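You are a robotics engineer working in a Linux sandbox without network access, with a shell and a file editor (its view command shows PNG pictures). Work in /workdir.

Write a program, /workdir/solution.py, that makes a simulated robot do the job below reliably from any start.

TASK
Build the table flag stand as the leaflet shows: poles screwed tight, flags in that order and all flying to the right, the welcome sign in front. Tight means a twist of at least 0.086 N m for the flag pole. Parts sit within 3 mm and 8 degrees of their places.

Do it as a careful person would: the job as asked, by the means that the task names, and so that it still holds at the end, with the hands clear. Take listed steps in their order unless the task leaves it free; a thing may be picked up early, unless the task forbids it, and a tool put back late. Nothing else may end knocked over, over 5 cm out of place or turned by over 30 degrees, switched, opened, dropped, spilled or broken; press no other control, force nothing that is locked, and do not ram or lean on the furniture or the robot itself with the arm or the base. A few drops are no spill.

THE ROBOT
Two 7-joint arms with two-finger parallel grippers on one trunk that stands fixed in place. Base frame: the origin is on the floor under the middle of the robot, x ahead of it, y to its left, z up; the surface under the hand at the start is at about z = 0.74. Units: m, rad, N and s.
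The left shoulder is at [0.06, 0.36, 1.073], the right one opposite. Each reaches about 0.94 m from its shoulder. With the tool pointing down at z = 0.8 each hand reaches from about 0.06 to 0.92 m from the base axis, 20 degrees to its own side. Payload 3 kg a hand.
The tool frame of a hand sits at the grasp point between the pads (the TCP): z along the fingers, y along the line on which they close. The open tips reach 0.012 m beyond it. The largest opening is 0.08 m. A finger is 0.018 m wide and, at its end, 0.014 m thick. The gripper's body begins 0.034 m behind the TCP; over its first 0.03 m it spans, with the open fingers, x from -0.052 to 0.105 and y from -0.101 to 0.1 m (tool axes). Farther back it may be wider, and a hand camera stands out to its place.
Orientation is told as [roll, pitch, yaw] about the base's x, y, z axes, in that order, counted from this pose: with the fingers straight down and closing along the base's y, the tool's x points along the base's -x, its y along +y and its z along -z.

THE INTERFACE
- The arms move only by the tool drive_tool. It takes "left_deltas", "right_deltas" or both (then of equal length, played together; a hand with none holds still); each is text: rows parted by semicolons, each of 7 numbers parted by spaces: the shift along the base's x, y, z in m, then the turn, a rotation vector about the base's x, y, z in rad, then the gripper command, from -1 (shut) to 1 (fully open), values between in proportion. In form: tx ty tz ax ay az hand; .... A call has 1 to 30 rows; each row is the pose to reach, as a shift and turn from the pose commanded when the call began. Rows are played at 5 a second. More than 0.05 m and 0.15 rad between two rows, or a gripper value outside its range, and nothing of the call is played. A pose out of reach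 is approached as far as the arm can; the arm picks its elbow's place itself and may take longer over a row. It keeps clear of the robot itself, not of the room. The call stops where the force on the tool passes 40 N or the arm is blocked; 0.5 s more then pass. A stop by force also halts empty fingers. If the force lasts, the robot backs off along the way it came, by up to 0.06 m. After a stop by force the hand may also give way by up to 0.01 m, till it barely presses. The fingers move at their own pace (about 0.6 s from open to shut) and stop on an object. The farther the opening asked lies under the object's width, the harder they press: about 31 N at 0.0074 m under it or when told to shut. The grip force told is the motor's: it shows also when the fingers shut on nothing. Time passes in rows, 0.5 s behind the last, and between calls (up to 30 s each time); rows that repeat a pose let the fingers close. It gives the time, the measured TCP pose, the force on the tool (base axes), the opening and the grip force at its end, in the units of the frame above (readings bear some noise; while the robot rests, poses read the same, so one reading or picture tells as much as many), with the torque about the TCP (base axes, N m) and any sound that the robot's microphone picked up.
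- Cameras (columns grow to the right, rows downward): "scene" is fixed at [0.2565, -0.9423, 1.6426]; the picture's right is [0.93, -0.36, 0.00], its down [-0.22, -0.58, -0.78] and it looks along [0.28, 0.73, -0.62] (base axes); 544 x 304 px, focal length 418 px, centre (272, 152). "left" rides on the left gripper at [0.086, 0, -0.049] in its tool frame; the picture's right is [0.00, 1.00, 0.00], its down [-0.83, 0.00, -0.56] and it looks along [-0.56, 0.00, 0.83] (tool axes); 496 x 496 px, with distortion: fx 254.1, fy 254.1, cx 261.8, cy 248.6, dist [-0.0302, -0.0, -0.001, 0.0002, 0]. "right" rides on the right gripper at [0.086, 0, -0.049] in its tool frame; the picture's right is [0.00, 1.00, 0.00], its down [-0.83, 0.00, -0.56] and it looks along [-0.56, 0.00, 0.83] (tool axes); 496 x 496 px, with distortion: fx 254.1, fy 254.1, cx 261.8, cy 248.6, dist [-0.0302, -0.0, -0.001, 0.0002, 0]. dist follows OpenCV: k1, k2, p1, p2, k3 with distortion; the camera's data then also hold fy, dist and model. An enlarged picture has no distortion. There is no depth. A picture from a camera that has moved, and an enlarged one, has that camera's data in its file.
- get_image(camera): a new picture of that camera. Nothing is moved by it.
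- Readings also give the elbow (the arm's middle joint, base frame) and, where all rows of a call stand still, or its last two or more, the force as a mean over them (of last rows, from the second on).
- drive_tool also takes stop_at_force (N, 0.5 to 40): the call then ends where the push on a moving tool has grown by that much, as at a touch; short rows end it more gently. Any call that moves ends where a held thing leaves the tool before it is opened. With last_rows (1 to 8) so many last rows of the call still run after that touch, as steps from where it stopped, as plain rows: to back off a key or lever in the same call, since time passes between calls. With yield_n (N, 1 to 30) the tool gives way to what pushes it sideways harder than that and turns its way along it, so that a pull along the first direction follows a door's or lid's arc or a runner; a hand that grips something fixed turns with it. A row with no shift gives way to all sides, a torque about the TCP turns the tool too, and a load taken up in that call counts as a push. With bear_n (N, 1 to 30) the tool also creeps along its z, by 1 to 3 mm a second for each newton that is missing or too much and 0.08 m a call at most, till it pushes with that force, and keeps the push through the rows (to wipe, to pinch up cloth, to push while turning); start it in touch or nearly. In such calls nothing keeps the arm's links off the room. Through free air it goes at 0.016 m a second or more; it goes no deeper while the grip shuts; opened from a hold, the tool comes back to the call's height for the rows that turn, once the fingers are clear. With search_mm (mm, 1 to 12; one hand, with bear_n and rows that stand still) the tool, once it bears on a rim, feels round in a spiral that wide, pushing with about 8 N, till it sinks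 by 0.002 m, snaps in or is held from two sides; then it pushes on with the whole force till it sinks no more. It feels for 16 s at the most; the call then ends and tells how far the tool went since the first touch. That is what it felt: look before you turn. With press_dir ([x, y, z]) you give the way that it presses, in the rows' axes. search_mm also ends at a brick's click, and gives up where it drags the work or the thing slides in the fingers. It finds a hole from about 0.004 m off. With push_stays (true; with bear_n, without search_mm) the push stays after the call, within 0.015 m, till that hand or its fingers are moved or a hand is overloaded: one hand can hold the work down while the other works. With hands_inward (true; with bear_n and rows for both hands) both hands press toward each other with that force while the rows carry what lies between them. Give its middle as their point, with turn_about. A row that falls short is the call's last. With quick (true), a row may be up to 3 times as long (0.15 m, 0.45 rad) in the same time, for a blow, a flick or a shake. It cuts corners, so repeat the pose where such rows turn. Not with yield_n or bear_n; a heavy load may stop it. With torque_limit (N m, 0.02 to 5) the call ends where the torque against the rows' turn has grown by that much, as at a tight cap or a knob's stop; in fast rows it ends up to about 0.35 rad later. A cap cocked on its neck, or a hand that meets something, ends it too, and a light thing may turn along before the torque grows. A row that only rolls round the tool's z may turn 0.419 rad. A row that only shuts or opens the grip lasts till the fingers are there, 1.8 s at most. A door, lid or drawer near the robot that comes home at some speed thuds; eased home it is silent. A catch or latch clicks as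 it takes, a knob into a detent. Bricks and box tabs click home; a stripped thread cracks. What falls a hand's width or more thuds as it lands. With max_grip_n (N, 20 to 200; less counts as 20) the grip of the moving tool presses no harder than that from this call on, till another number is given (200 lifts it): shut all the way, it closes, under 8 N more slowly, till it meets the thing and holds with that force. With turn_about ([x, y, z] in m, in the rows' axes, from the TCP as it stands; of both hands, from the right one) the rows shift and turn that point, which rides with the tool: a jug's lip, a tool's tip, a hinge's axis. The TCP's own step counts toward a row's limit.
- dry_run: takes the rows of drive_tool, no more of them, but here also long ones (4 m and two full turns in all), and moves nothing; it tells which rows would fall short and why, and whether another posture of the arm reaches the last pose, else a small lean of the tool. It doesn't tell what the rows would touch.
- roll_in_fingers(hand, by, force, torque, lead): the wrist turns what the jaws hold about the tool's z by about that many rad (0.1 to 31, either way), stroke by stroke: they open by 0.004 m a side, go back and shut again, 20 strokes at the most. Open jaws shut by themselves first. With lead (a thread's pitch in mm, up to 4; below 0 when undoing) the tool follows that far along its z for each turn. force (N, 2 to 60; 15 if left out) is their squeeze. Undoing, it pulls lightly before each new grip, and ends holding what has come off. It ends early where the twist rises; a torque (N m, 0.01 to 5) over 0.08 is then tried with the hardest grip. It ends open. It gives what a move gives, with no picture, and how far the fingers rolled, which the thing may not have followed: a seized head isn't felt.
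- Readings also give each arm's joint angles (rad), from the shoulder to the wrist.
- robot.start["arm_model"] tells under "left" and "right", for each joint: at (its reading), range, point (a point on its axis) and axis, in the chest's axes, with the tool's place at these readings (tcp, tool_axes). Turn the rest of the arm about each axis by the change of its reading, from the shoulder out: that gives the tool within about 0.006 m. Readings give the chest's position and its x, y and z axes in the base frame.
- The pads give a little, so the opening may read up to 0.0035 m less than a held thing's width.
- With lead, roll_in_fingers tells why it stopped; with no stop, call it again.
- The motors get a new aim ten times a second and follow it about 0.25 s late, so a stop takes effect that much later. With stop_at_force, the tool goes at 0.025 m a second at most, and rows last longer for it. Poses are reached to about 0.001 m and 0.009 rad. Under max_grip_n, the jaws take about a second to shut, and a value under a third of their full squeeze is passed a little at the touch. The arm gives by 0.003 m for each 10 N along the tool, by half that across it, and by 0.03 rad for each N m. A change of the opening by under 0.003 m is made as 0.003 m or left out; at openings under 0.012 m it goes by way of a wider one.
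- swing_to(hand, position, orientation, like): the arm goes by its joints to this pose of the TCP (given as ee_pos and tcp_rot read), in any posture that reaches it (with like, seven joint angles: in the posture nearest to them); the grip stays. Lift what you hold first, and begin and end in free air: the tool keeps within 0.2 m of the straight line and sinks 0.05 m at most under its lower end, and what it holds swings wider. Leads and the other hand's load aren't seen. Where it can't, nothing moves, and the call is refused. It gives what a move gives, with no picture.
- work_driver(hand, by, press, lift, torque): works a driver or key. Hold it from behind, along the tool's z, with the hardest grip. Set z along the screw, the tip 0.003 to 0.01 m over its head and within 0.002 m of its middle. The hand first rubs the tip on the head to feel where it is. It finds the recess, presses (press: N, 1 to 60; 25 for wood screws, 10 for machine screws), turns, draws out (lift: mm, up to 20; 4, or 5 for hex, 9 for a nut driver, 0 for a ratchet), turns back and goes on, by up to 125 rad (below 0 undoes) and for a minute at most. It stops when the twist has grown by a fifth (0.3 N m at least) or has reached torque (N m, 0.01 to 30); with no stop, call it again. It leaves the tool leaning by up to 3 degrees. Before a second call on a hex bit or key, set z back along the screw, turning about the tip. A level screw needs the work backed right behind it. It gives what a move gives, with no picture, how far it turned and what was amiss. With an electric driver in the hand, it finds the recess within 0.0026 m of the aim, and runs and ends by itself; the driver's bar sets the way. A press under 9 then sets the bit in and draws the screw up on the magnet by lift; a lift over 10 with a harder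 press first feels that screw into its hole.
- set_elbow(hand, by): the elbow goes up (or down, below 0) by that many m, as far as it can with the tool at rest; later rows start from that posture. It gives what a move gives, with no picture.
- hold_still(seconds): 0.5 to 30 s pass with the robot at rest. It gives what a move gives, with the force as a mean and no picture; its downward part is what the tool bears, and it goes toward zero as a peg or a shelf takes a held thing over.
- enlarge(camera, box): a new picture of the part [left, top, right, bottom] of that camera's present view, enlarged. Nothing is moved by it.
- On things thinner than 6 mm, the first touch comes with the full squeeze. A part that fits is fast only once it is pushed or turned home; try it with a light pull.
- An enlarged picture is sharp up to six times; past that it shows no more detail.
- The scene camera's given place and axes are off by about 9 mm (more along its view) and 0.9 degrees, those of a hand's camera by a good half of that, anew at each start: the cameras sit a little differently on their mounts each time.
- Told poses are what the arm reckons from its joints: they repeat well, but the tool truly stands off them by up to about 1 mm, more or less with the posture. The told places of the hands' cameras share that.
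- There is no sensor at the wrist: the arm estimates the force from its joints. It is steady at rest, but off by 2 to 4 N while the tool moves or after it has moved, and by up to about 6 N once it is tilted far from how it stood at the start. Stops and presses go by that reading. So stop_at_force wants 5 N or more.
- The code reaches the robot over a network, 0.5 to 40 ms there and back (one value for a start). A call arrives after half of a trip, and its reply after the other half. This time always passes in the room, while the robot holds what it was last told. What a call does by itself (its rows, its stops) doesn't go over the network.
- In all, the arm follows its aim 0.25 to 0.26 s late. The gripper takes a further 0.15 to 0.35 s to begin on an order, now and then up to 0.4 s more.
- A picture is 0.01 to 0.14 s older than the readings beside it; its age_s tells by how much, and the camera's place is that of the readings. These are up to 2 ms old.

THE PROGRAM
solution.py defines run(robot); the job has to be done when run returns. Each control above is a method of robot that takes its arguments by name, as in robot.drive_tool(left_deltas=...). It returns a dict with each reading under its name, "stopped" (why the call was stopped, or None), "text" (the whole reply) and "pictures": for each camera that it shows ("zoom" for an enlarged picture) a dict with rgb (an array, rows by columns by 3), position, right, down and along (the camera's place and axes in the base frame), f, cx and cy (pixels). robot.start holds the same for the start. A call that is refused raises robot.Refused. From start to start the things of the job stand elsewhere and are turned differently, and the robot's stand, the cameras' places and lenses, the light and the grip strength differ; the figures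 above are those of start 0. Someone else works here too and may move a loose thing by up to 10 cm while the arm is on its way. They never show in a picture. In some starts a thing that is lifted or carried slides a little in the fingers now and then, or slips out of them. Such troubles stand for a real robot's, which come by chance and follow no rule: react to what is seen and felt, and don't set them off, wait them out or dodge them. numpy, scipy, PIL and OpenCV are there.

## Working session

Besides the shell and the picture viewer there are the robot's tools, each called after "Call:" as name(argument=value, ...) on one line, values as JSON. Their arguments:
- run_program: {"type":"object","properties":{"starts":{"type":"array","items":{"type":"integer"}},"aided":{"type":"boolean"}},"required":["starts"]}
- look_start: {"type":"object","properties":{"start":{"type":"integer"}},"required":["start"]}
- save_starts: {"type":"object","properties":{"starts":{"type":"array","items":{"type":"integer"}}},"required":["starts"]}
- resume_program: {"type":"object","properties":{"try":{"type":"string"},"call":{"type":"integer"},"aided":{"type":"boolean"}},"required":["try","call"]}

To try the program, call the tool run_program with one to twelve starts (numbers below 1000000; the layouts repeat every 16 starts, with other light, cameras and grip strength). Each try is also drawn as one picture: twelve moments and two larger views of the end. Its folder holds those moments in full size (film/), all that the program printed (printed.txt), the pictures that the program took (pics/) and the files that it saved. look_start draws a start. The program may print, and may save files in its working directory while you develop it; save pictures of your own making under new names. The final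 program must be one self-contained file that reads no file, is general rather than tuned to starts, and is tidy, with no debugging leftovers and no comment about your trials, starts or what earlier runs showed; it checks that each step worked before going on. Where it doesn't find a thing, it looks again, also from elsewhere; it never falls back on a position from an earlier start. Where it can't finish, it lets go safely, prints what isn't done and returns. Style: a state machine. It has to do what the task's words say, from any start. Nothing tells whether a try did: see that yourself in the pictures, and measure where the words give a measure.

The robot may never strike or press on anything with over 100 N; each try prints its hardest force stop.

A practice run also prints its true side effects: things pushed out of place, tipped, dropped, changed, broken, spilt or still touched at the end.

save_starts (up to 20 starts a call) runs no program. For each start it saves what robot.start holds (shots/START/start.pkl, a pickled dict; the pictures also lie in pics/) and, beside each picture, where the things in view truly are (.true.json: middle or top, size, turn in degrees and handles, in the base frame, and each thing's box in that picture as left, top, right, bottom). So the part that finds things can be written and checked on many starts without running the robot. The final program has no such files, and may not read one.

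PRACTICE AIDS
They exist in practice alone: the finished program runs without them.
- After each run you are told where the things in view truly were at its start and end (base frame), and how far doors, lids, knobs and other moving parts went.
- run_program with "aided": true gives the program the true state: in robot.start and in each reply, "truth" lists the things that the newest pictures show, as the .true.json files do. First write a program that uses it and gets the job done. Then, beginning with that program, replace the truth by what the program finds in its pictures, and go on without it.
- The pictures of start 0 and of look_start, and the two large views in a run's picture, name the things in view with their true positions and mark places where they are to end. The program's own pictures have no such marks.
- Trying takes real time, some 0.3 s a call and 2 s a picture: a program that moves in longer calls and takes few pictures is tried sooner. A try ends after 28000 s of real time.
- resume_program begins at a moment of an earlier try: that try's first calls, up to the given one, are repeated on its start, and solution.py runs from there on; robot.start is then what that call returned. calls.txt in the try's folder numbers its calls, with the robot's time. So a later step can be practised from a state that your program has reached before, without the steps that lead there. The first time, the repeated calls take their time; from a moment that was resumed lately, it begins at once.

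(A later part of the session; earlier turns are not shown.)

```bash
cd /workdir && cat src/a_head.py src/b_shapes.py && cat src/k_job.py
```

```text
"""Builds the table flag stand that the leaflet shows.

The program is a state machine (see Job at the end).  Everything is found with the
two hand cameras: a survey gives rough places, and every grasp and every fit is
measured again from close by, by laying a model's outline onto the pictures.
Lengths are in metres unless a name or a comment says mm.
"""
import collections
import enum
import functools
import itertools
import math

import cv2
import numpy as np
from scipy.optimize import least_squares
from scipy.spatial import ConvexHull, KDTree
from scipy.spatial.transform import Rotation

MM = 0.001
UP = np.array([0.0, 0.0, 1.0])
HANDS = ("left", "right")


# ------------------------------------------------------------------ geometry

def turn(vector):
    """The rotation matrix of a rotation vector."""
    return cv2.Rodrigues(np.asarray(vector, float))[0]


def turn_of(matrix):
    """The rotation vector of a rotation matrix."""
    return Rotation.from_matrix(matrix).as_rotvec()


def yawed(yaw):
    return turn([0.0, 0.0, yaw])


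def tool_frame(yaw=0.0, pitch=0.0, roll=0.0):
    """The tool's axes as columns; with no pitch and roll the fingers point down."""
    return Rotation.from_euler("xyz", [roll, pitch, yaw]).as_matrix() @ np.diag([-1.0, 1.0, -1.0])


def wrap(angle):
    return (angle + math.pi) % (2 * math.pi) - math.pi


def unit(vector):
    return vector / np.linalg.norm(vector)


def flat_distance(a, b):
    return float(np.hypot(a[0] - b[0], a[1] - b[1]))


def at_height(point, z):
    return np.array([point[0], point[1], z], float)


class Pose:
    """A place and a set of axes."""

    def __init__(self, p, R=None):
        self.p = np.array(p, float)
        self.R = np.eye(3) if R is None else np.array(R, float)

    def __call__(self, points):
        return np.asarray(points, float) @ self.R.T + self.p

    def __matmul__(self, other):
        return Pose(self(other.p), self.R @ other.R)

    def inverse(self):
        return Pose(-self.R.T @ self.p, self.R.T)

    def shifted(self, shift):
        return Pose(self.p + shift, self.R)

    def raised(self, height):
        return self.shifted(height * UP)

    def nudged(self, x):
        """Shifted by x[:3] and turned by x[3:], both along its own axes."""
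        return self @ Pose(x[:3], turn(x[3:]))

    @property
    def yaw(self):
        return math.atan2(-self.R[0, 1], self.R[1, 1])

    @property
    def lean(self):
        return math.acos(min(1.0, abs(self.R[2, 2])))


ORIGIN = Pose([0, 0, 0])


def spun(pose, angle):
    """A pose turned about its own z."""
    return Pose(pose.p, pose.R @ yawed(angle))

# ------------------------------------------------------------------ the parts
# A shape is a list of convex pieces, each given by its corners.

def lathe(*rings, sides=36):
    """A round piece from (radius, height) pairs in mm."""
    a = np.linspace(0, 2 * math.pi, sides, endpoint=False)
    return MM * np.concatenate([np.c_[r * np.cos(a), r * np.sin(a), np.full(sides, z)] for r, z in rings])


def brick(x, y, z):
    """A box from its limits in mm."""
    return MM * np.array(list(itertools.product(x, y, z)), float)


TABLE = 0.74
TABLE_WIDTH = 1.25
ROSETTE_HEIGHT = 9 * MM
ROSETTE = [lathe((17, 0), (17, 7.5), (15.5, 9))]
BALL_HEIGHT = 22.8 * MM
FINIAL = [lathe((6.6, 0), (6.6, 14), (4.6, 16)),
          lathe(*[(8 * math.cos(a), 22.8 + 8 * math.sin(a)) for a in np.linspace(-1.5, 1.5, 17)])]
POLE_LENGTH = 185 * MM
SHOULDER_HEIGHT = 115 * MM
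POLE = [lathe((8, 0), (8, 28), (6, 32)), lathe((5.9, 32), (5.9, 115)), lathe((2.8, 115), (2.8, 182.6), (1.7, 185))]
FLAG_HEIGHT = 56 * MM
FLAG = [lathe((5.65, 0), (5.65, 56)), brick((5, 85), (-0.7, 0.7), (0, 56))]
SIGN_HEIGHT = 36 * MM
SIGN = [brick((-60, 60), (-1.5, 1.5), (0, 36))]
SIGN_IN_SLOT = [brick((-60, 60), (-1.5, 1.5), (10, 36))]
SIGN_EDGE = [brick((-60, 60), (-1.5, 1.5), (36,))]

# The base's frame lies on its top face: x to the right and y to the back, seen from the front.
BASE = [brick((-190, 190), (-45, 45), (-30, 0))]
BASE_TOP = TABLE + 30 * MM
STUD_HEIGHT = 19.2 * MM
STUD = [lathe((3, 0), (3, 17.4), (2, 19.2))]
STUD_PLACES = MM * np.array([[x, 8.0, 0.0] for x in (-150, -50, 50, 150)])
THREAD_TURN = 25.0      # in rad, from where a pole rests on its stud until it is down
SLOT_PLACE = MM * np.array([0.0, -31.0, 0.0])
SLOT_DEPTH = 10 * MM

BLOCK = [brick((-70, 70), (-70, 70), (-6, 24))]
BLOCK_TOP = TABLE + 30 * MM
BLOCK_FLOOR = TABLE + 6 * MM
BLOCK_HOLES = MM * np.array([[x, y, 0.0] for x in (-35, 35) for y in (-35, 35)])

# The rack's frame lies at the foot of its first flag, with x along the flags and y to the back.
RACK = [brick((-25, 115), (-68, 143), (-16, 0))]
RACK_SURROUND = MM * np.array([(-37, -80, 0), (127, -80, 0), (127, 155, 0), (-37, 155, 0)])
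RACK_TOP = TABLE + 16 * MM
PEG = [lathe((2.6, 0), (2.6, 25))]
SIGN_IN_RACK = MM * np.array([45.0, -45.0, -10.0])

# As the leaflet shows them, from left to right.
FLAG_ORDER = ("blue", "yellow", "red", "green")

# Tints as (log red/green, log green/blue), counted from the grey of the table.
FLAG_TINTS = {"green": (-0.75, 0.48), "red": (1.08, 0.08), "yellow": (0.26, 1.42), "blue": (-0.33, -0.56)}


# ------------------------------------------------------------------ the job

class State(enum.Enum):
    """The states of the job; each value names the method of Job that does the state's step."""
    SURVEY = "survey"
    LAY_OUT = "lay_out"
    CALIBRATE = "calibrate"
    SEARCH = "search"
    CHOOSE = "choose"
    SWING = "swing_flag"
    TAKE = "take_part"
    PICK_UP = "pick_part_up"
    PUSH = "push_part"
    HAND_OVER = "hand_part_over"
    PUT_DOWN = "put_part_down"
    LAY_DOWN = "lay_part_down"
    FIT = "fit_part"
    TIGHTEN = "tighten"
    REVISIT = "revisit"
    CHECK = "check"
    MEND = "mend"
    STRAIGHTEN = "straighten_sign"
    RECOVER = "recover"
    FINISH = "finish"
    END = None


PATIENCE = 12       # so many setbacks in a row are borne
MOST_STEPS = 400

# How much too high (mm) a part may look on its seat.  What does not yield to mending is an error of the measurement.
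SEAT_MARGINS = {"rosette": 2.5, "pole": 2.5, "flag": 4.0, "finial": 2.5, "sign": 3.0}


class Job(Worker):
    """The state machine.  Each state's method does its step and returns the next state."""

    def __init__(self, robot):
        super().__init__(robot)
        self.state = State.SURVEY
        self.views = []         # the pictures of the last survey
        self.plan = NO_PLAN
        self.laid_out = False   # whether the scene has been laid out with calibrated cameras
        self.setbacks = 0       # since a part was last found to sit as it should
        self.inspected = False  # whether the flags have been looked at again, after everything else

    def run(self):
        for count in itertools.count():
            if self.state is State.END:
                return
            if self.setbacks > PATIENCE or count > MOST_STEPS:
                self.state = State.FINISH
            self.state = self.step()

    def step(self):
        try:
            return getattr(self, self.state.value)()
        except (Trouble, self.robot.Refused) as trouble:
            print(f"{self.state.name}: {trouble}")
            self.setbacks += 1
            return State.RECOVER

    # -------- the states

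    def survey(self):
        self.photograph()
        if not self.laid_out:
            return State.LAY_OUT
        for fixture in self.scene.loose(*FIXTURES):
            if pose := self.masked_survey().moved(fixture):
                self.scene.move_fixture(fixture, pose)
        return State.CHOOSE if self.load else State.SEARCH

    def lay_out(self):
        self.find_fixtures()
        self.find_small_parts()
        self.find_clutter()
        self.laid_out = all(arm.camera.calibrated for arm in self.arms)
        return State.CHOOSE if self.laid_out else State.CALIBRATE

    def calibrate(self):
        for arm in self.arms:
            if not arm.camera.calibrated:
                self.calibrate_arm(arm)
        return State.LAY_OUT

    def search(self):
        for part in self.scene.loose(*STEPS):
            if part.doubts:
                self.search_for(part)
        self.find_clutter()
        return State.CHOOSE

    def choose(self):
        """Picks the next thing to do, in the leaflet's order."""
        scene = self.scene
        if self.load:
            return self.choose_for_load()
        if scene.step is None:
            if self.inspected:
                return State.FINISH
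            self.inspected = True
            for flag in scene.mounted("flag"):
                flag.done = False
        for part in scene.mounted(scene.step):
            if not part.done:
                self.plan = Plan(0.0, None, part)
                return State.REVISIT if part.kind != "pole" or part.spun > THREAD_TURN / 2 else State.MEND
        rescue = cheapest(map(self.planner.rescue, scene.fallen()), NO_PLAN)
        self.plan = rescue
        if rescue.cost > 3 * EASY:
            self.plan = self.choose_push(2)
        if self.plan.cost == math.inf and scene.step == "pole":     # an erected pole would be in the way
            self.plan = rescue
        if self.plan.cost == math.inf:
            self.plan = self.choose_part(scene.step)
        if self.plan.cost == math.inf:
            self.plan = rescue if rescue.cost < math.inf else self.choose_push(6)
        if self.plan.cost == math.inf:
            for part in scene.at_hand(scene.step):
                part.doubts = 1
            raise Trouble(f"no {scene.step} can be brought to its post")
        plan = self.plan
        return State.PUSH if plan.end else State.PICK_UP if plan.width else State.SWING if plan.swing else State.TAKE

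    def choose_push(self, most):
        return cheapest((self.planner.push(part) for part in self.scene.fallen() if part.pushes < most), NO_PLAN)

    def choose_part(self, kind):
        scene, planner = self.scene, self.planner
        if kind == "pole" and not scene.mounted(kind) and (plan := planner.fetch(planner.hemmed_in())).cost < math.inf:
            return plan
        for post in scene.empty_posts(kind)[::-1]:
            plan = planner.next_move([part for part in scene.at_hand(kind) if post in scene.posts_for(part)], post)
            if plan.cost < math.inf:
                return plan
        return NO_PLAN

    def choose_for_load(self):
        if self.fumbles > 3:
            return State.LAY_DOWN
        if not stands(self.grip):
            return State.HAND_OVER if taking_grips(self.load.kind, self.grip, self.holder.opening, MM) else State.LAY_DOWN
        return State.PUT_DOWN if self.plan.post is None or self.fumbles > 1 else State.FIT

    def swing_flag(self):
        self.swing(self.plan.thing, self.plan.swing)
        return State.CHOOSE

    def take_part(self):
        self.take(self.plan.arm, self.plan.thing, self.plan.grasp)
        return State.PUT_DOWN if self.plan.post is None else State.FIT

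    def pick_part_up(self):
        self.pick_up(self.plan.arm, self.plan.thing, self.plan.grasp, self.plan.width)
        return State.CHOOSE

    def push_part(self):
        self.push(self.plan.arm, self.plan.thing, self.plan.grasp, self.plan.end)
        return State.SURVEY

    def hand_part_over(self):
        self.hand_over()
        self.plan = Plan(0.0, self.holder, self.load, None, self.planner.post_for(self.holder, self.load, self.grip))
        return State.CHOOSE

    def put_part_down(self):
        self.put_down()
        return State.CHOOSE

    def lay_part_down(self):
        self.lay_down()
        return State.SURVEY

    def fit_part(self):
        post = self.plan.post
        if self.load.kind == "sign":
            self.slot_in(post)
            return State.REVISIT
        self.drive_home(self.thread_on(post), post)
        return State.CHECK

    def tighten(self):
        self.wrench(self.plan.thing)
        self.plan.thing.done, self.setbacks = True, 0
        return State.CHOOSE

    def revisit(self):
        part = self.plan.thing
        arm, pose = self.planner.viewpoint(part)
        self.plan, arm.asked = self.plan._replace(arm=arm), WIDE[part.kind]
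        self.travel(arm, pose)
        return State.CHECK

    def check(self):
        part = self.plan.thing
        if part.kind == "sign":
            (high, turned), most, remedy = self.check_sign(self.plan.arm, part), 5.5 + part.mends / 2, State.STRAIGHTEN
        else:
            (high, turned), most, remedy = self.check_seat(self.plan.arm, part), 2.5 + part.mends, State.MEND
        if high > (SEAT_MARGINS[part.kind] + part.mends / 2) * MM or abs(turned) > math.radians(most):
            self.setbacks += 1
            return remedy
        if part.kind == "pole":
            return State.TIGHTEN
        part.done, self.setbacks = True, 0
        return State.CHOOSE

    def mend(self):
        part = self.plan.thing
        arm, grasp = self.planner.regrasp(part)
        self.plan, part.mends = Plan(0.0, arm, part, grasp, part.post), part.mends + 1
        self.reseat(arm, part, grasp)
        return State.CHECK

    def straighten_sign(self):
        self.plan.thing.mends += 1
        self.straighten(self.plan.arm, self.plan.thing)
        return State.CHECK

    def recover(self):
        """Gets clear of what went wrong, so that the table can be looked at anew."""
        if self.aim:
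            arm, pose = self.aim
            arm.shunned.append(pose)
            self.aim = None
        if self.load:
            self.fumbles += 1
            self.check_hold()
        for arm in sorted(self.arms, key=lambda it: it.loaded):
            self.back_off(arm)
        for part in self.scene.fallen():
            part.doubts += part is not self.load
        for part in self.scene.things:
            if part.kind in STEPS and not part.done and part.doubts > 1:
                part.post = None
        misplaced = any(thing.doubts and thing.post is not None for thing in self.scene.things)
        return State.CHOOSE if self.load and not misplaced else State.SURVEY

    def finish(self):
        """Lets go of whatever is held, takes the hands away and tells what is not done."""
        for action in [self.lay_down, self.let_down] + [functools.partial(self.park, arm) for arm in self.arms]:
            try:
                if self.load or action not in (self.lay_down, self.let_down):
                    action()
            except (Trouble, self.robot.Refused) as trouble:
                print(f"FINISH: {trouble}")
        undone = [f"{kind} ({count})" for kind in STEPS
                  if (count := len(self.scene.empty_posts(kind)) + sum(not part.done for part in self.scene.mounted(kind)))]
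        print("Not done: " + ", ".join(undone) if undone else "The flag stand is built.")
        return State.END

    # -------- finding things

    def photograph(self):
        """Takes pictures of the whole table; after a setback it takes them from other places."""
        shift = 0.04 * math.sin(2.0 * self.setbacks)
        self.views = []
        for arm, ys in zip(self.arms, ((0.40, 0.16), (-0.35, -0.08))):
            self.make_way(arm)
            views = []
            for x, y in ((0.42, ys[0]), (0.66, ys[0]), (0.66, ys[1]), (0.42, ys[1])):
                self.aloft(arm, x + shift, y - abs(shift))
                views.append(arm.picture([42, 0, 482, 440]))
                if arm is self.holder:
                    views[-1].carried = [self.load_pose(piece) for piece in self.load.shape]
            arm.camera.grey = table_tint(views)
            self.views += views

    def photograph_place(self, place, radius):
        """Takes enlarged pictures of a place from all round it."""
        arm = min(self.arms, key=lambda it: flat_distance(it.shoulder, place))
        self.make_way(arm)
        views = []
        for side in np.radians([-95, -35, 35, 95]):
            yaw = arm.azimuth(place) + side
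            x, y, _ = place - 0.14 * yawed(yaw)[:, 0]
            self.aloft(arm, max(x, 0.3), min(y, self.scene.wall[0, 1] - 0.16), yaw)
            views.append(arm.look(place, radius))
        return views

    def find_fixtures(self):
        """Lays out the scene from scratch: the base, the block with the poles, and the rack with the flags and the sign."""
        survey = Survey(self.views)
        base, (block, poles), flags = survey.base(), survey.block(), survey.flags()
        if base is None or block is None or len(poles) < len(POSTS) or len(flags) < len(POSTS):
            raise Trouble("the base, the poles and the flags are not all to be seen")
        things = [Thing("base", base), Thing("block", block), Thing("rack", flags["green"])]
        things += [Thing("stud", Pose(base(STUD_PLACES[post])), post=post) for post in POSTS]
        things += [Thing("pole", Pose(place)) for place in poles]
        things += [Thing("flag", pose, colour) for colour, pose in flags.items()]
        things += [Thing("peg", Pose(pose.p)) for pose in flags.values()]
        self.scene.things = things + [Thing("sign", flags["green"] @ Pose(SIGN_IN_RACK))]

    def known_pieces(self):
        """The pieces of the parts whose places are known."""
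        return [piece for part in self.scene.things for piece in part.pieces
                if part.kind in STEPS + ("stud",) and part is not self.load and (part.done or not part.doubts)]

    def masked_survey(self):
        """The survey, less the known parts, which could be taken for others."""
        survey = Survey(self.views)
        survey.hide(self.known_pieces())
        return survey

    def find_small_parts(self):
        """Adds the rosettes and the finials to the scene; those that don't show are left to a later search."""
        scene = self.scene
        for kind, places in zip(("rosette", "finial"), self.masked_survey().loose_parts(scene.loose(*FIXTURES))):
            scene.things += [Thing(kind, Pose(place)) for place in places]
            for _ in POSTS[len(places):]:
                scene.things.append(Thing(kind, Pose(at_height(scene.find("base").pose.p, TABLE))))
                scene.things[-1].doubts = 1

    def find_clutter(self):
        survey = self.masked_survey()
        self.scene.wall, self.scene.front = survey.wall(), np.clip(survey.front(), 0.30, 0.36)
        self.scene.clutter = survey.clutter([piece for thing in self.scene.things for piece in thing.pieces])

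    def search_for(self, part):
        """Looks closely at the places where the survey shows a lost part's colour."""
        for place in sightings(self.masked_survey(), part, self.scene.clutter):
            pose = locate(self.photograph_place(place, SEARCH_RADIUS[part.kind]), part, place, self.known_pieces())
            if pose:
                part.pose, part.doubts = pose, 0
                part.pose, part.post = self.scene.grounded(part), self.scene.post_under(part)
                return

    def calibration_poses(self, arm, place):
        """Free poses that look at a place, in groups that share the arm's posture."""
        middle, points = arm.twisted(place, np.zeros(3), 0.3 * math.sin(2.0 * self.setbacks)).yaw, self.scene.points()
        groups = [[Pose(at_height(place, TABLE + height), tool_frame(middle + yaw)) for yaw in yaws]
                  for height, yaws in ((0.28, (0, -1.5, 1.5)), (0.12, (1.5, 0, -1.5)))]
        for shift, roll in ((0.05, 0), (-0.05, 0), (0, 0.4), (0, -0.4)):
            groups.append([Pose(place, tool_frame(middle, 0, roll)) @ Pose([0, shift, -0.135])])
        return [[pose for pose in poses if effort(arm, [pose], Arm.OPEN, points) < math.inf] for poses in groups]

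    def calibrate_arm(self, arm):
        """Finds the true place of an arm's camera by looking at one small part from many sides."""
        scene = self.scene

        def awkwardness(part):
            poses = sum(self.calibration_poses(arm, part.pose.p), [])
            if len(poses) < FEWEST_SIGHTS:
                return math.inf
            return (effort(arm, poses, Arm.OPEN, scene.points()) + flat_distance(part.pose.p, (0.58, 0.12 * arm.side))
                    - 2 * len(poses) + 1.2 * (part.kind == "rosette"))      # a rosette's flank mirrors the table

        part = min(scene.at_hand("rosette", "finial"), key=awkwardness, default=None)
        if part is None or awkwardness(part) == math.inf:
            raise Trouble(f"the {arm.name} camera has nothing to be calibrated by")
        groups = self.calibration_poses(arm, part.pose.p)
        views = []
        for poses in groups:
            views.append([])
            for pose in poses:
                self.travel(arm, pose)
                views[-1].append(arm.look(part.pose.p + 0.01 * UP, 0.038))
        screens = [piece for other in scene.loose(*ROUND) if other is not part for piece in other.pieces]
        if not calibrate(arm.camera, views, part.shape, part.pose.p, screens):
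            self.aim = arm, sum(groups, [])[0]
            raise Trouble(f"the pictures of the {arm.name} camera do not agree")


def run(robot):
    Job(robot).run()
```

```bash
cd /workdir && sed -n 1,215p src/h_plan.py; cat t54.py
```

```text
# ------------------------------------------------------------------ planning
# A grip is the pose of the tool in the frame of the part that it holds.

YAWS = np.radians(np.arange(0, 360, 15))
WIDE = {"rosette": 50 * MM, "pole": 26 * MM, "flag": 24 * MM, "finial": 32 * MM, "sign": 14 * MM}
CRUISE = TABLE + 0.26       # whatever is above this height passes over everything
SHUT_TIPS = skin([brick((-9, 9), (-14, 14), (-12, 12))], 2 * MM)
EASY = 2.0                  # an effort below this leaves room to spare


def grip_for(kind, yaw=0.0, pitch=0.0, along=0.0):
    tips = 12 * MM * math.cos(pitch) + 9 * MM * abs(math.sin(pitch))
    height = {"rosette": tips + 2 * MM, "pole": POLE_LENGTH - 16 * MM, "flag": FLAG_HEIGHT - 9 * MM,
              "finial": BALL_HEIGHT, "sign": SIGN_HEIGHT - 1 * MM}[kind]
    return Pose([along, 0, height], tool_frame(yaw, pitch))


def fitting_grips(kind):
    """The upright grips in which a part can be fitted."""
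    return [grip_for(kind, yaw) for yaw in ((0,) if kind in ROUND else (0, math.pi))]


def fetching_grips(kind):
    """Grips that only serve to bring a part nearer: leaning ones, and those off the middle of a flat part."""
    pitches = np.radians([0, 15, 25, 35, 45, -15, -25])
    if kind in ROUND:
        return [grip_for(kind, 0, pitch) for pitch in pitches]
    offsets = (0, 0.03, 0.05, 0.07) if kind == "flag" else (0, 0.02, 0.04, -0.02, -0.04)
    return [grip_for(kind, *way).raised(4 * MM) for way in itertools.product((0, math.pi), pitches, offsets)]


def deepened(grip):
    """A grip on a plate at several depths, each after the effort of what it lacks; a deep one bears a slide."""
    return [(40 * (0.018 - depth), grip.raised(-depth)) for depth in MM * np.array([18, 12, 6, 0])]


def holds(kind, pose, grip):
    """The poses in which the tool can hold a part that has this pose; a round part may be turned."""
    return [spun(pose, yaw) @ grip for yaw in (YAWS if kind in ROUND else (0,))]


def overhead(arm, pose, hang):
    """Where the tool cruises above a pose, with something that hangs this far below it."""
    return arm.pulled_in(Pose(at_height(pose.p, max(pose.p[2], CRUISE + hang)), pose.R))


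def column(arm, pose, rise=0.05, hang=0.06):
    """Some of the poses on the way down to a pose, whose last part is plumb."""
    low = pose.raised(rise)
    way = overhead(arm, low, hang).p - low.p
    return [pose, pose.raised(rise / 2), low] + [low.shifted(share * way) for share in (0.2, 0.45, 0.7)]


def cheapest(rated, nothing=(math.inf, None)):
    return min(rated, key=lambda item: item[0], default=nothing)


def easiest(arm, poses, opening, points, rise=0.05):
    """Of some poses of the tool, the one that is easiest to come down to, after its effort."""
    return cheapest((effort(arm, column(arm, pose, rise), opening, points), pose) for pose in poses if arm.slack(pose) > 0)


def withdrawn(pose, distance):
    """A leaning tool's pose, drawn back on the level."""
    return pose.shifted(-distance * unit(at_height(pose.R[:, 2], 0)))


def pushing(flag_pose, axes, lever_arm, gap):
    """The pose in which the tips of shut fingers leave a gap to the back of a flag's panel, at its top."""
    tips = SHUT_TIPS @ axes.T @ flag_pose.R
    height = -9 * MM - tips[:, 2].min()
    return Pose(flag_pose([lever_arm, gap - tips[tips[:, 2] + height < 2 * MM, 1].min(), FLAG_HEIGHT + height]), axes)


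def backed(pose, distance):
    """A tool's pose, drawn back along its fingers."""
    return pose @ Pose([0, 0, -distance])


# The flags leave no room for an upright hand over the slot.  So the sign goes into the slot's mouth
# leaning to the front, and the finger that it then rests on raises it until it drops in.
SIGN_LEAN = math.radians(44)
LEANING_SIGN = Pose([0, 1.6 * MM, -1.5 * MM], turn([SIGN_LEAN, 0, 0]))


def righting(slot, grip):
    """The poses in which the front one of the open fingers raises the leaning sign."""
    tip = np.array([0, -math.copysign(WIDE["sign"] / 2, grip.R[1, 1]), 12 * MM])
    poses = []
    for share in np.linspace(0, 1, 19):
        sign = slot @ Pose(LEANING_SIGN.p * (1, 1 - share, 1), turn([(1 - share) * SIGN_LEAN, 0, 0]))
        axes = slot.R @ turn([SIGN_LEAN + share * math.radians(9), 0, 0]) @ grip.R
        poses.append(Pose(sign([grip.p[0], -1.5 * MM, (23 + 5 * math.sqrt(share)) * MM]) - axes @ tip, axes))
    return poses


def nudging(slot, lean):
    """The poses in which shut fingers, from the front, set up a sign that leans in the play of its slot.

    Their lowest edge draws its top to the front, and their rearmost edge then pushes it back to the middle.
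    """
    axes = turn([lean, 0, 0]) @ tool_frame(math.pi / 2)
    lowest, rearmost = (axes @ (MM * np.array([x, 0, 12])) for x in (9, -9))
    drawn = 6 * math.tan(lean) - 1.5
    marks = [(lowest, y, z) for y, z in ((drawn + 12, 36), (drawn + 12, 20), (drawn, 20), (drawn, 32))]
    marks += [(rearmost, y, z) for y, z in ((-10, 42), (-10, 22.5), (-1, 22.5))]
    return [slot @ Pose(MM * np.array([0, y, z]) - edge, axes) for edge, y, z in marks]


# A part that has fallen over is pinched wherever there is room.  Mostly the other hand then has to take it over.
PINCH_ROOM = 10 * MM        # by how much the fingers open wider than the part
HEAVINESS = {"pole": 25.0, "sign": 10.0}    # the effort for each metre that a part's middle lies beside its grip
SHUT_FINGERS = skin(box_pieces(finger_boxes(0.0)), 3 * MM)
FINE_SKINS = {kind: skin(SHAPES[kind], 2.5 * MM) for kind in STEPS}


def pinches(thing):
    """Where a part can be pinched: a point, the line on which the fingers close, and its width there (mm)."""
    _, through, along = np.eye(3)
    if thing.kind == "flag":
        return ([((0, 0, z), through, 11.3) for z in (9, 28, 47)] + [((x, 0, 28), along, 56) for x in (0, 5)]
                + [((x, 0, z), through, 1.4) for x, z in ((30, 8), (55, 8), (30, 48), (55, 48), *itertools.product((77, 86), (8, 28, 48)))])
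    if thing.kind == "sign":
        return [((x, 0, z), line, width) for x in (-48, -25, 0, 25, 48)
                for z, line, width in ((7, through, 3), (18, along, 36), (29, through, 3))]
    rings = {"rosette": [(5, 34)], "finial": [(1.5, 13.2), (22.8, 16)],
             "pole": [(15, 16), (45, 11.8), (60, 11.8), (75, 11.8), (90, 11.8), (105, 11.8), (169, 5.6)]}
    level = math.atan2(thing.pose.R[2, 1], thing.pose.R[2, 0])
    ends = [((0, 0, 15.4), along, 30.8)] if thing.kind == "finial" else []
    return ends + [((0, 0, z), yawed(level + angle) @ through, width)
                   for z, width in rings[thing.kind] for angle in (0, 0.3, -0.3, 0.8, -0.8, 1.57)]


def pinching_grips(thing, points):
    """Grips on a part as it lies, as deep as the points round it allow, each with the part's width and the depth it lacks."""
    down, points = -thing.pose.R[2], points[np.linalg.norm(points - thing.points.mean(0), axis=1) < 0.17]
    for (point, line, width), angle in itertools.product(pinches(thing), np.radians([0, 12, -12, 25, -25, 38, -38, 50, -50])):
        along = turn(angle * line) @ unit(down - (down @ line) * line + 1e-9)
        if along @ down < 0.55:
            continue
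        for lack in MM * np.array([0, 3, 6, 8] + [10.5] * (thing.kind == "sign")):
            grip = backed(Pose(MM * np.array(point), np.c_[np.cross(line, along), line, along]), lack)
            if box_gap(thing.pose @ backed(grip, 1.5 * MM), finger_boxes(width * MM + PINCH_ROOM), points) > 0.5 * MM:
                if box_gap(grip, finger_boxes((width + 1.6) * MM), FINE_SKINS[thing.kind], -1) > 0:
                    yield from ((spun(grip, yaw), width * MM, lack) for yaw in (0, math.pi))
                break


def lever(kind, pose, grip):
    """The effort of holding a part in a pose against its weight."""
    return HEAVINESS.get(kind, 3.0) * flat_distance(pose(probes(kind)[0]), pose(grip.p))


def stands(grip):
    """Whether a part can be stood on the table in this grip."""
    return grip.R[2, 2] < -0.67 and box_gap(grip, hand_boxes(0.03), floor=0.0) > 0.8 * MM


def plumb(grip):
    """Whether a part can be fitted in this grip."""
    return grip.R[2, 2] < -0.99 and np.linalg.norm(grip.p[:2]) < 5 * MM


def taking_grips(kind, grip, width, room):
    """The grips in which a second hand can take over a part with so much room to spare, after their effort."""
    hand, rated = grip(skin(box_pieces(hand_boxes(width + PINCH_ROOM)) + box_pieces(finger_boxes(width)))), []
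    for take, rise in itertools.product(fitting_grips(kind) + fetching_grips(kind), (0, 6 * MM * (kind == "finial"))):
        for pose in holds(kind, ORIGIN, backed(take, rise)):
            if -0.87 < pose.R[:, 2] @ grip.R[:, 2] < 0.65:
                gap = min(box_gap(backed(pose, back), hand_boxes(WIDE[kind]), hand, -1) for back in (0, 0.02, 0.05))
                if gap > room and box_gap(pose, finger_boxes(0.0), hand, -1) > 0:
                    rated.append((2 * math.exp(-gap / 0.008) + 0.7 * (not plumb(take)) + pose.lean / 2 + 10 * abs(take.p[0]), pose))
    return sorted(rated, key=lambda item: item[0])


def flattened(thing):
    """A fallen part's pose, turned about its middle until it lies flat."""
    up, middle = thing.pose.R[2], probes(thing.kind)[0]
    flat = unit(up * ((1, 1, 0) if thing.kind in ROUND else (0, 1, 0)) + 1e-9)
    axis = np.cross(flat, up)
    return thing.pose @ Pose(middle, turn(axis * math.atan2(np.linalg.norm(axis), flat @ up) / (np.linalg.norm(axis) + 1e-9))) @ Pose(-middle)


def footprint_depth(corners, points):
    """How far points lie inside the outline that some corners have, seen from above."""
    return -(np.c_[points[:, :2], np.ones(len(points))] @ ConvexHull(corners[:, :2]).equations.T).max(1)


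def approach(arm, pose):
    """Some of the poses on the way to a pose, whose last part is along the fingers."""
    return [backed(pose, back) for back in (1.5 * MM, 0.015, 0.035)] + column(arm, backed(pose, 0.06), 0.0)[2:]


def push_starts(thing, ahead):
    """Poses in which shut fingers can begin to push a fallen part along, the plainest first.

    They stand just behind it, or just over the middle of a plate that lies flat, to drag it by its face.
    """
    middle, aside = thing.points.mean(0), np.cross(UP, ahead)
    leans = [np.zeros(3)] + [lean * yawed(heading) @ ahead for lean in (0.4, 0.75) for heading in YAWS[::3]]
    for lean, yaw in itertools.product(leans, YAWS[::6]):
        axes = turn(lean) @ tool_frame(math.atan2(ahead[1], ahead[0]) + yaw)
        fingers = SHUT_FINGERS @ axes.T
        for offset, height in itertools.product(MM * np.array([0, 8, -8]), TABLE + MM * np.array([1, 17.5, 31.5, 45])):
            lane = thing.points[(np.abs((thing.points - middle) @ aside - offset) < 8 * MM) & (thing.points[:, 2] > height + MM)]
            if len(lane):
                level = height - fingers[:, 2].min()
                reach = (fingers[fingers[:, 2] + level < lane[:, 2].max() + 3 * MM] @ ahead).max()
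                back = ((lane - middle) @ ahead).min() - reach - 5 * MM
                yield Pose(at_height(middle + offset * aside + back * ahead, level), axes)
        if thing.kind not in ROUND and abs(thing.pose.R[2, 1]) > 0.95:
            tips = fingers[fingers[:, 2] < fingers[:, 2].min() + MM].mean(0)
            yield Pose(thing.pose(thing.shape[-1].mean(0)) + 4 * MM * UP - tips, axes)
from t50 import *
def why(arm,poses,opening,points):
    o=[]
    for pose in poses:
        near = points[np.linalg.norm(points - pose.p, axis=1) < 0.2]
        o.append((box_gap(pose, finger_boxes(opening), near),box_gap(pose, BODY_BOXES, near),link_gap(arm, pose, points[points[:, 2] > TABLE + 0.05]),arm.slack(pose),-arm.slack(pose),-abs(arm.twist(pose)[1]),-abs(arm.wrung(pose))))
    m=np.min(o,0); return 'fing %.0f body %.0f link %.0f slack %.0f..%.0f twist %.1f wrung %.1f'%(*(m[:4]*1000),-m[4]*1000,-m[5],-m[6])
if __name__=='__main__':
  j=job('runs/044_start30/job_530.pkl'); sc=j.scene; pole=j.plan.thing
  point, points = pole.pose.p + (SHOULDER_HEIGHT - 12 * MM) * UP, sc.points(pole)
  for arm in j.arms:
    for side in np.radians(np.arange(-120, 121, 15)):
      stroke = [Pose(point, tool_frame(arm.azimuth(point) + side - angle, -1.1)) for angle in np.arange(0, 0.41, 0.05)]
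      poses=stroke[::4] + column(arm, withdrawn(stroke[0], 0.06))
      print(arm.name,round(math.degrees(side)),'%.1f'%effort(arm,poses,30*MM,points),why(arm,poses,30*MM,points))
  for t in sc.things:
    if t.kind not in('stud','peg'): print(t.kind,t.colour,t.post,t.pose.p,round(math.degrees(t.pose.yaw)))
```

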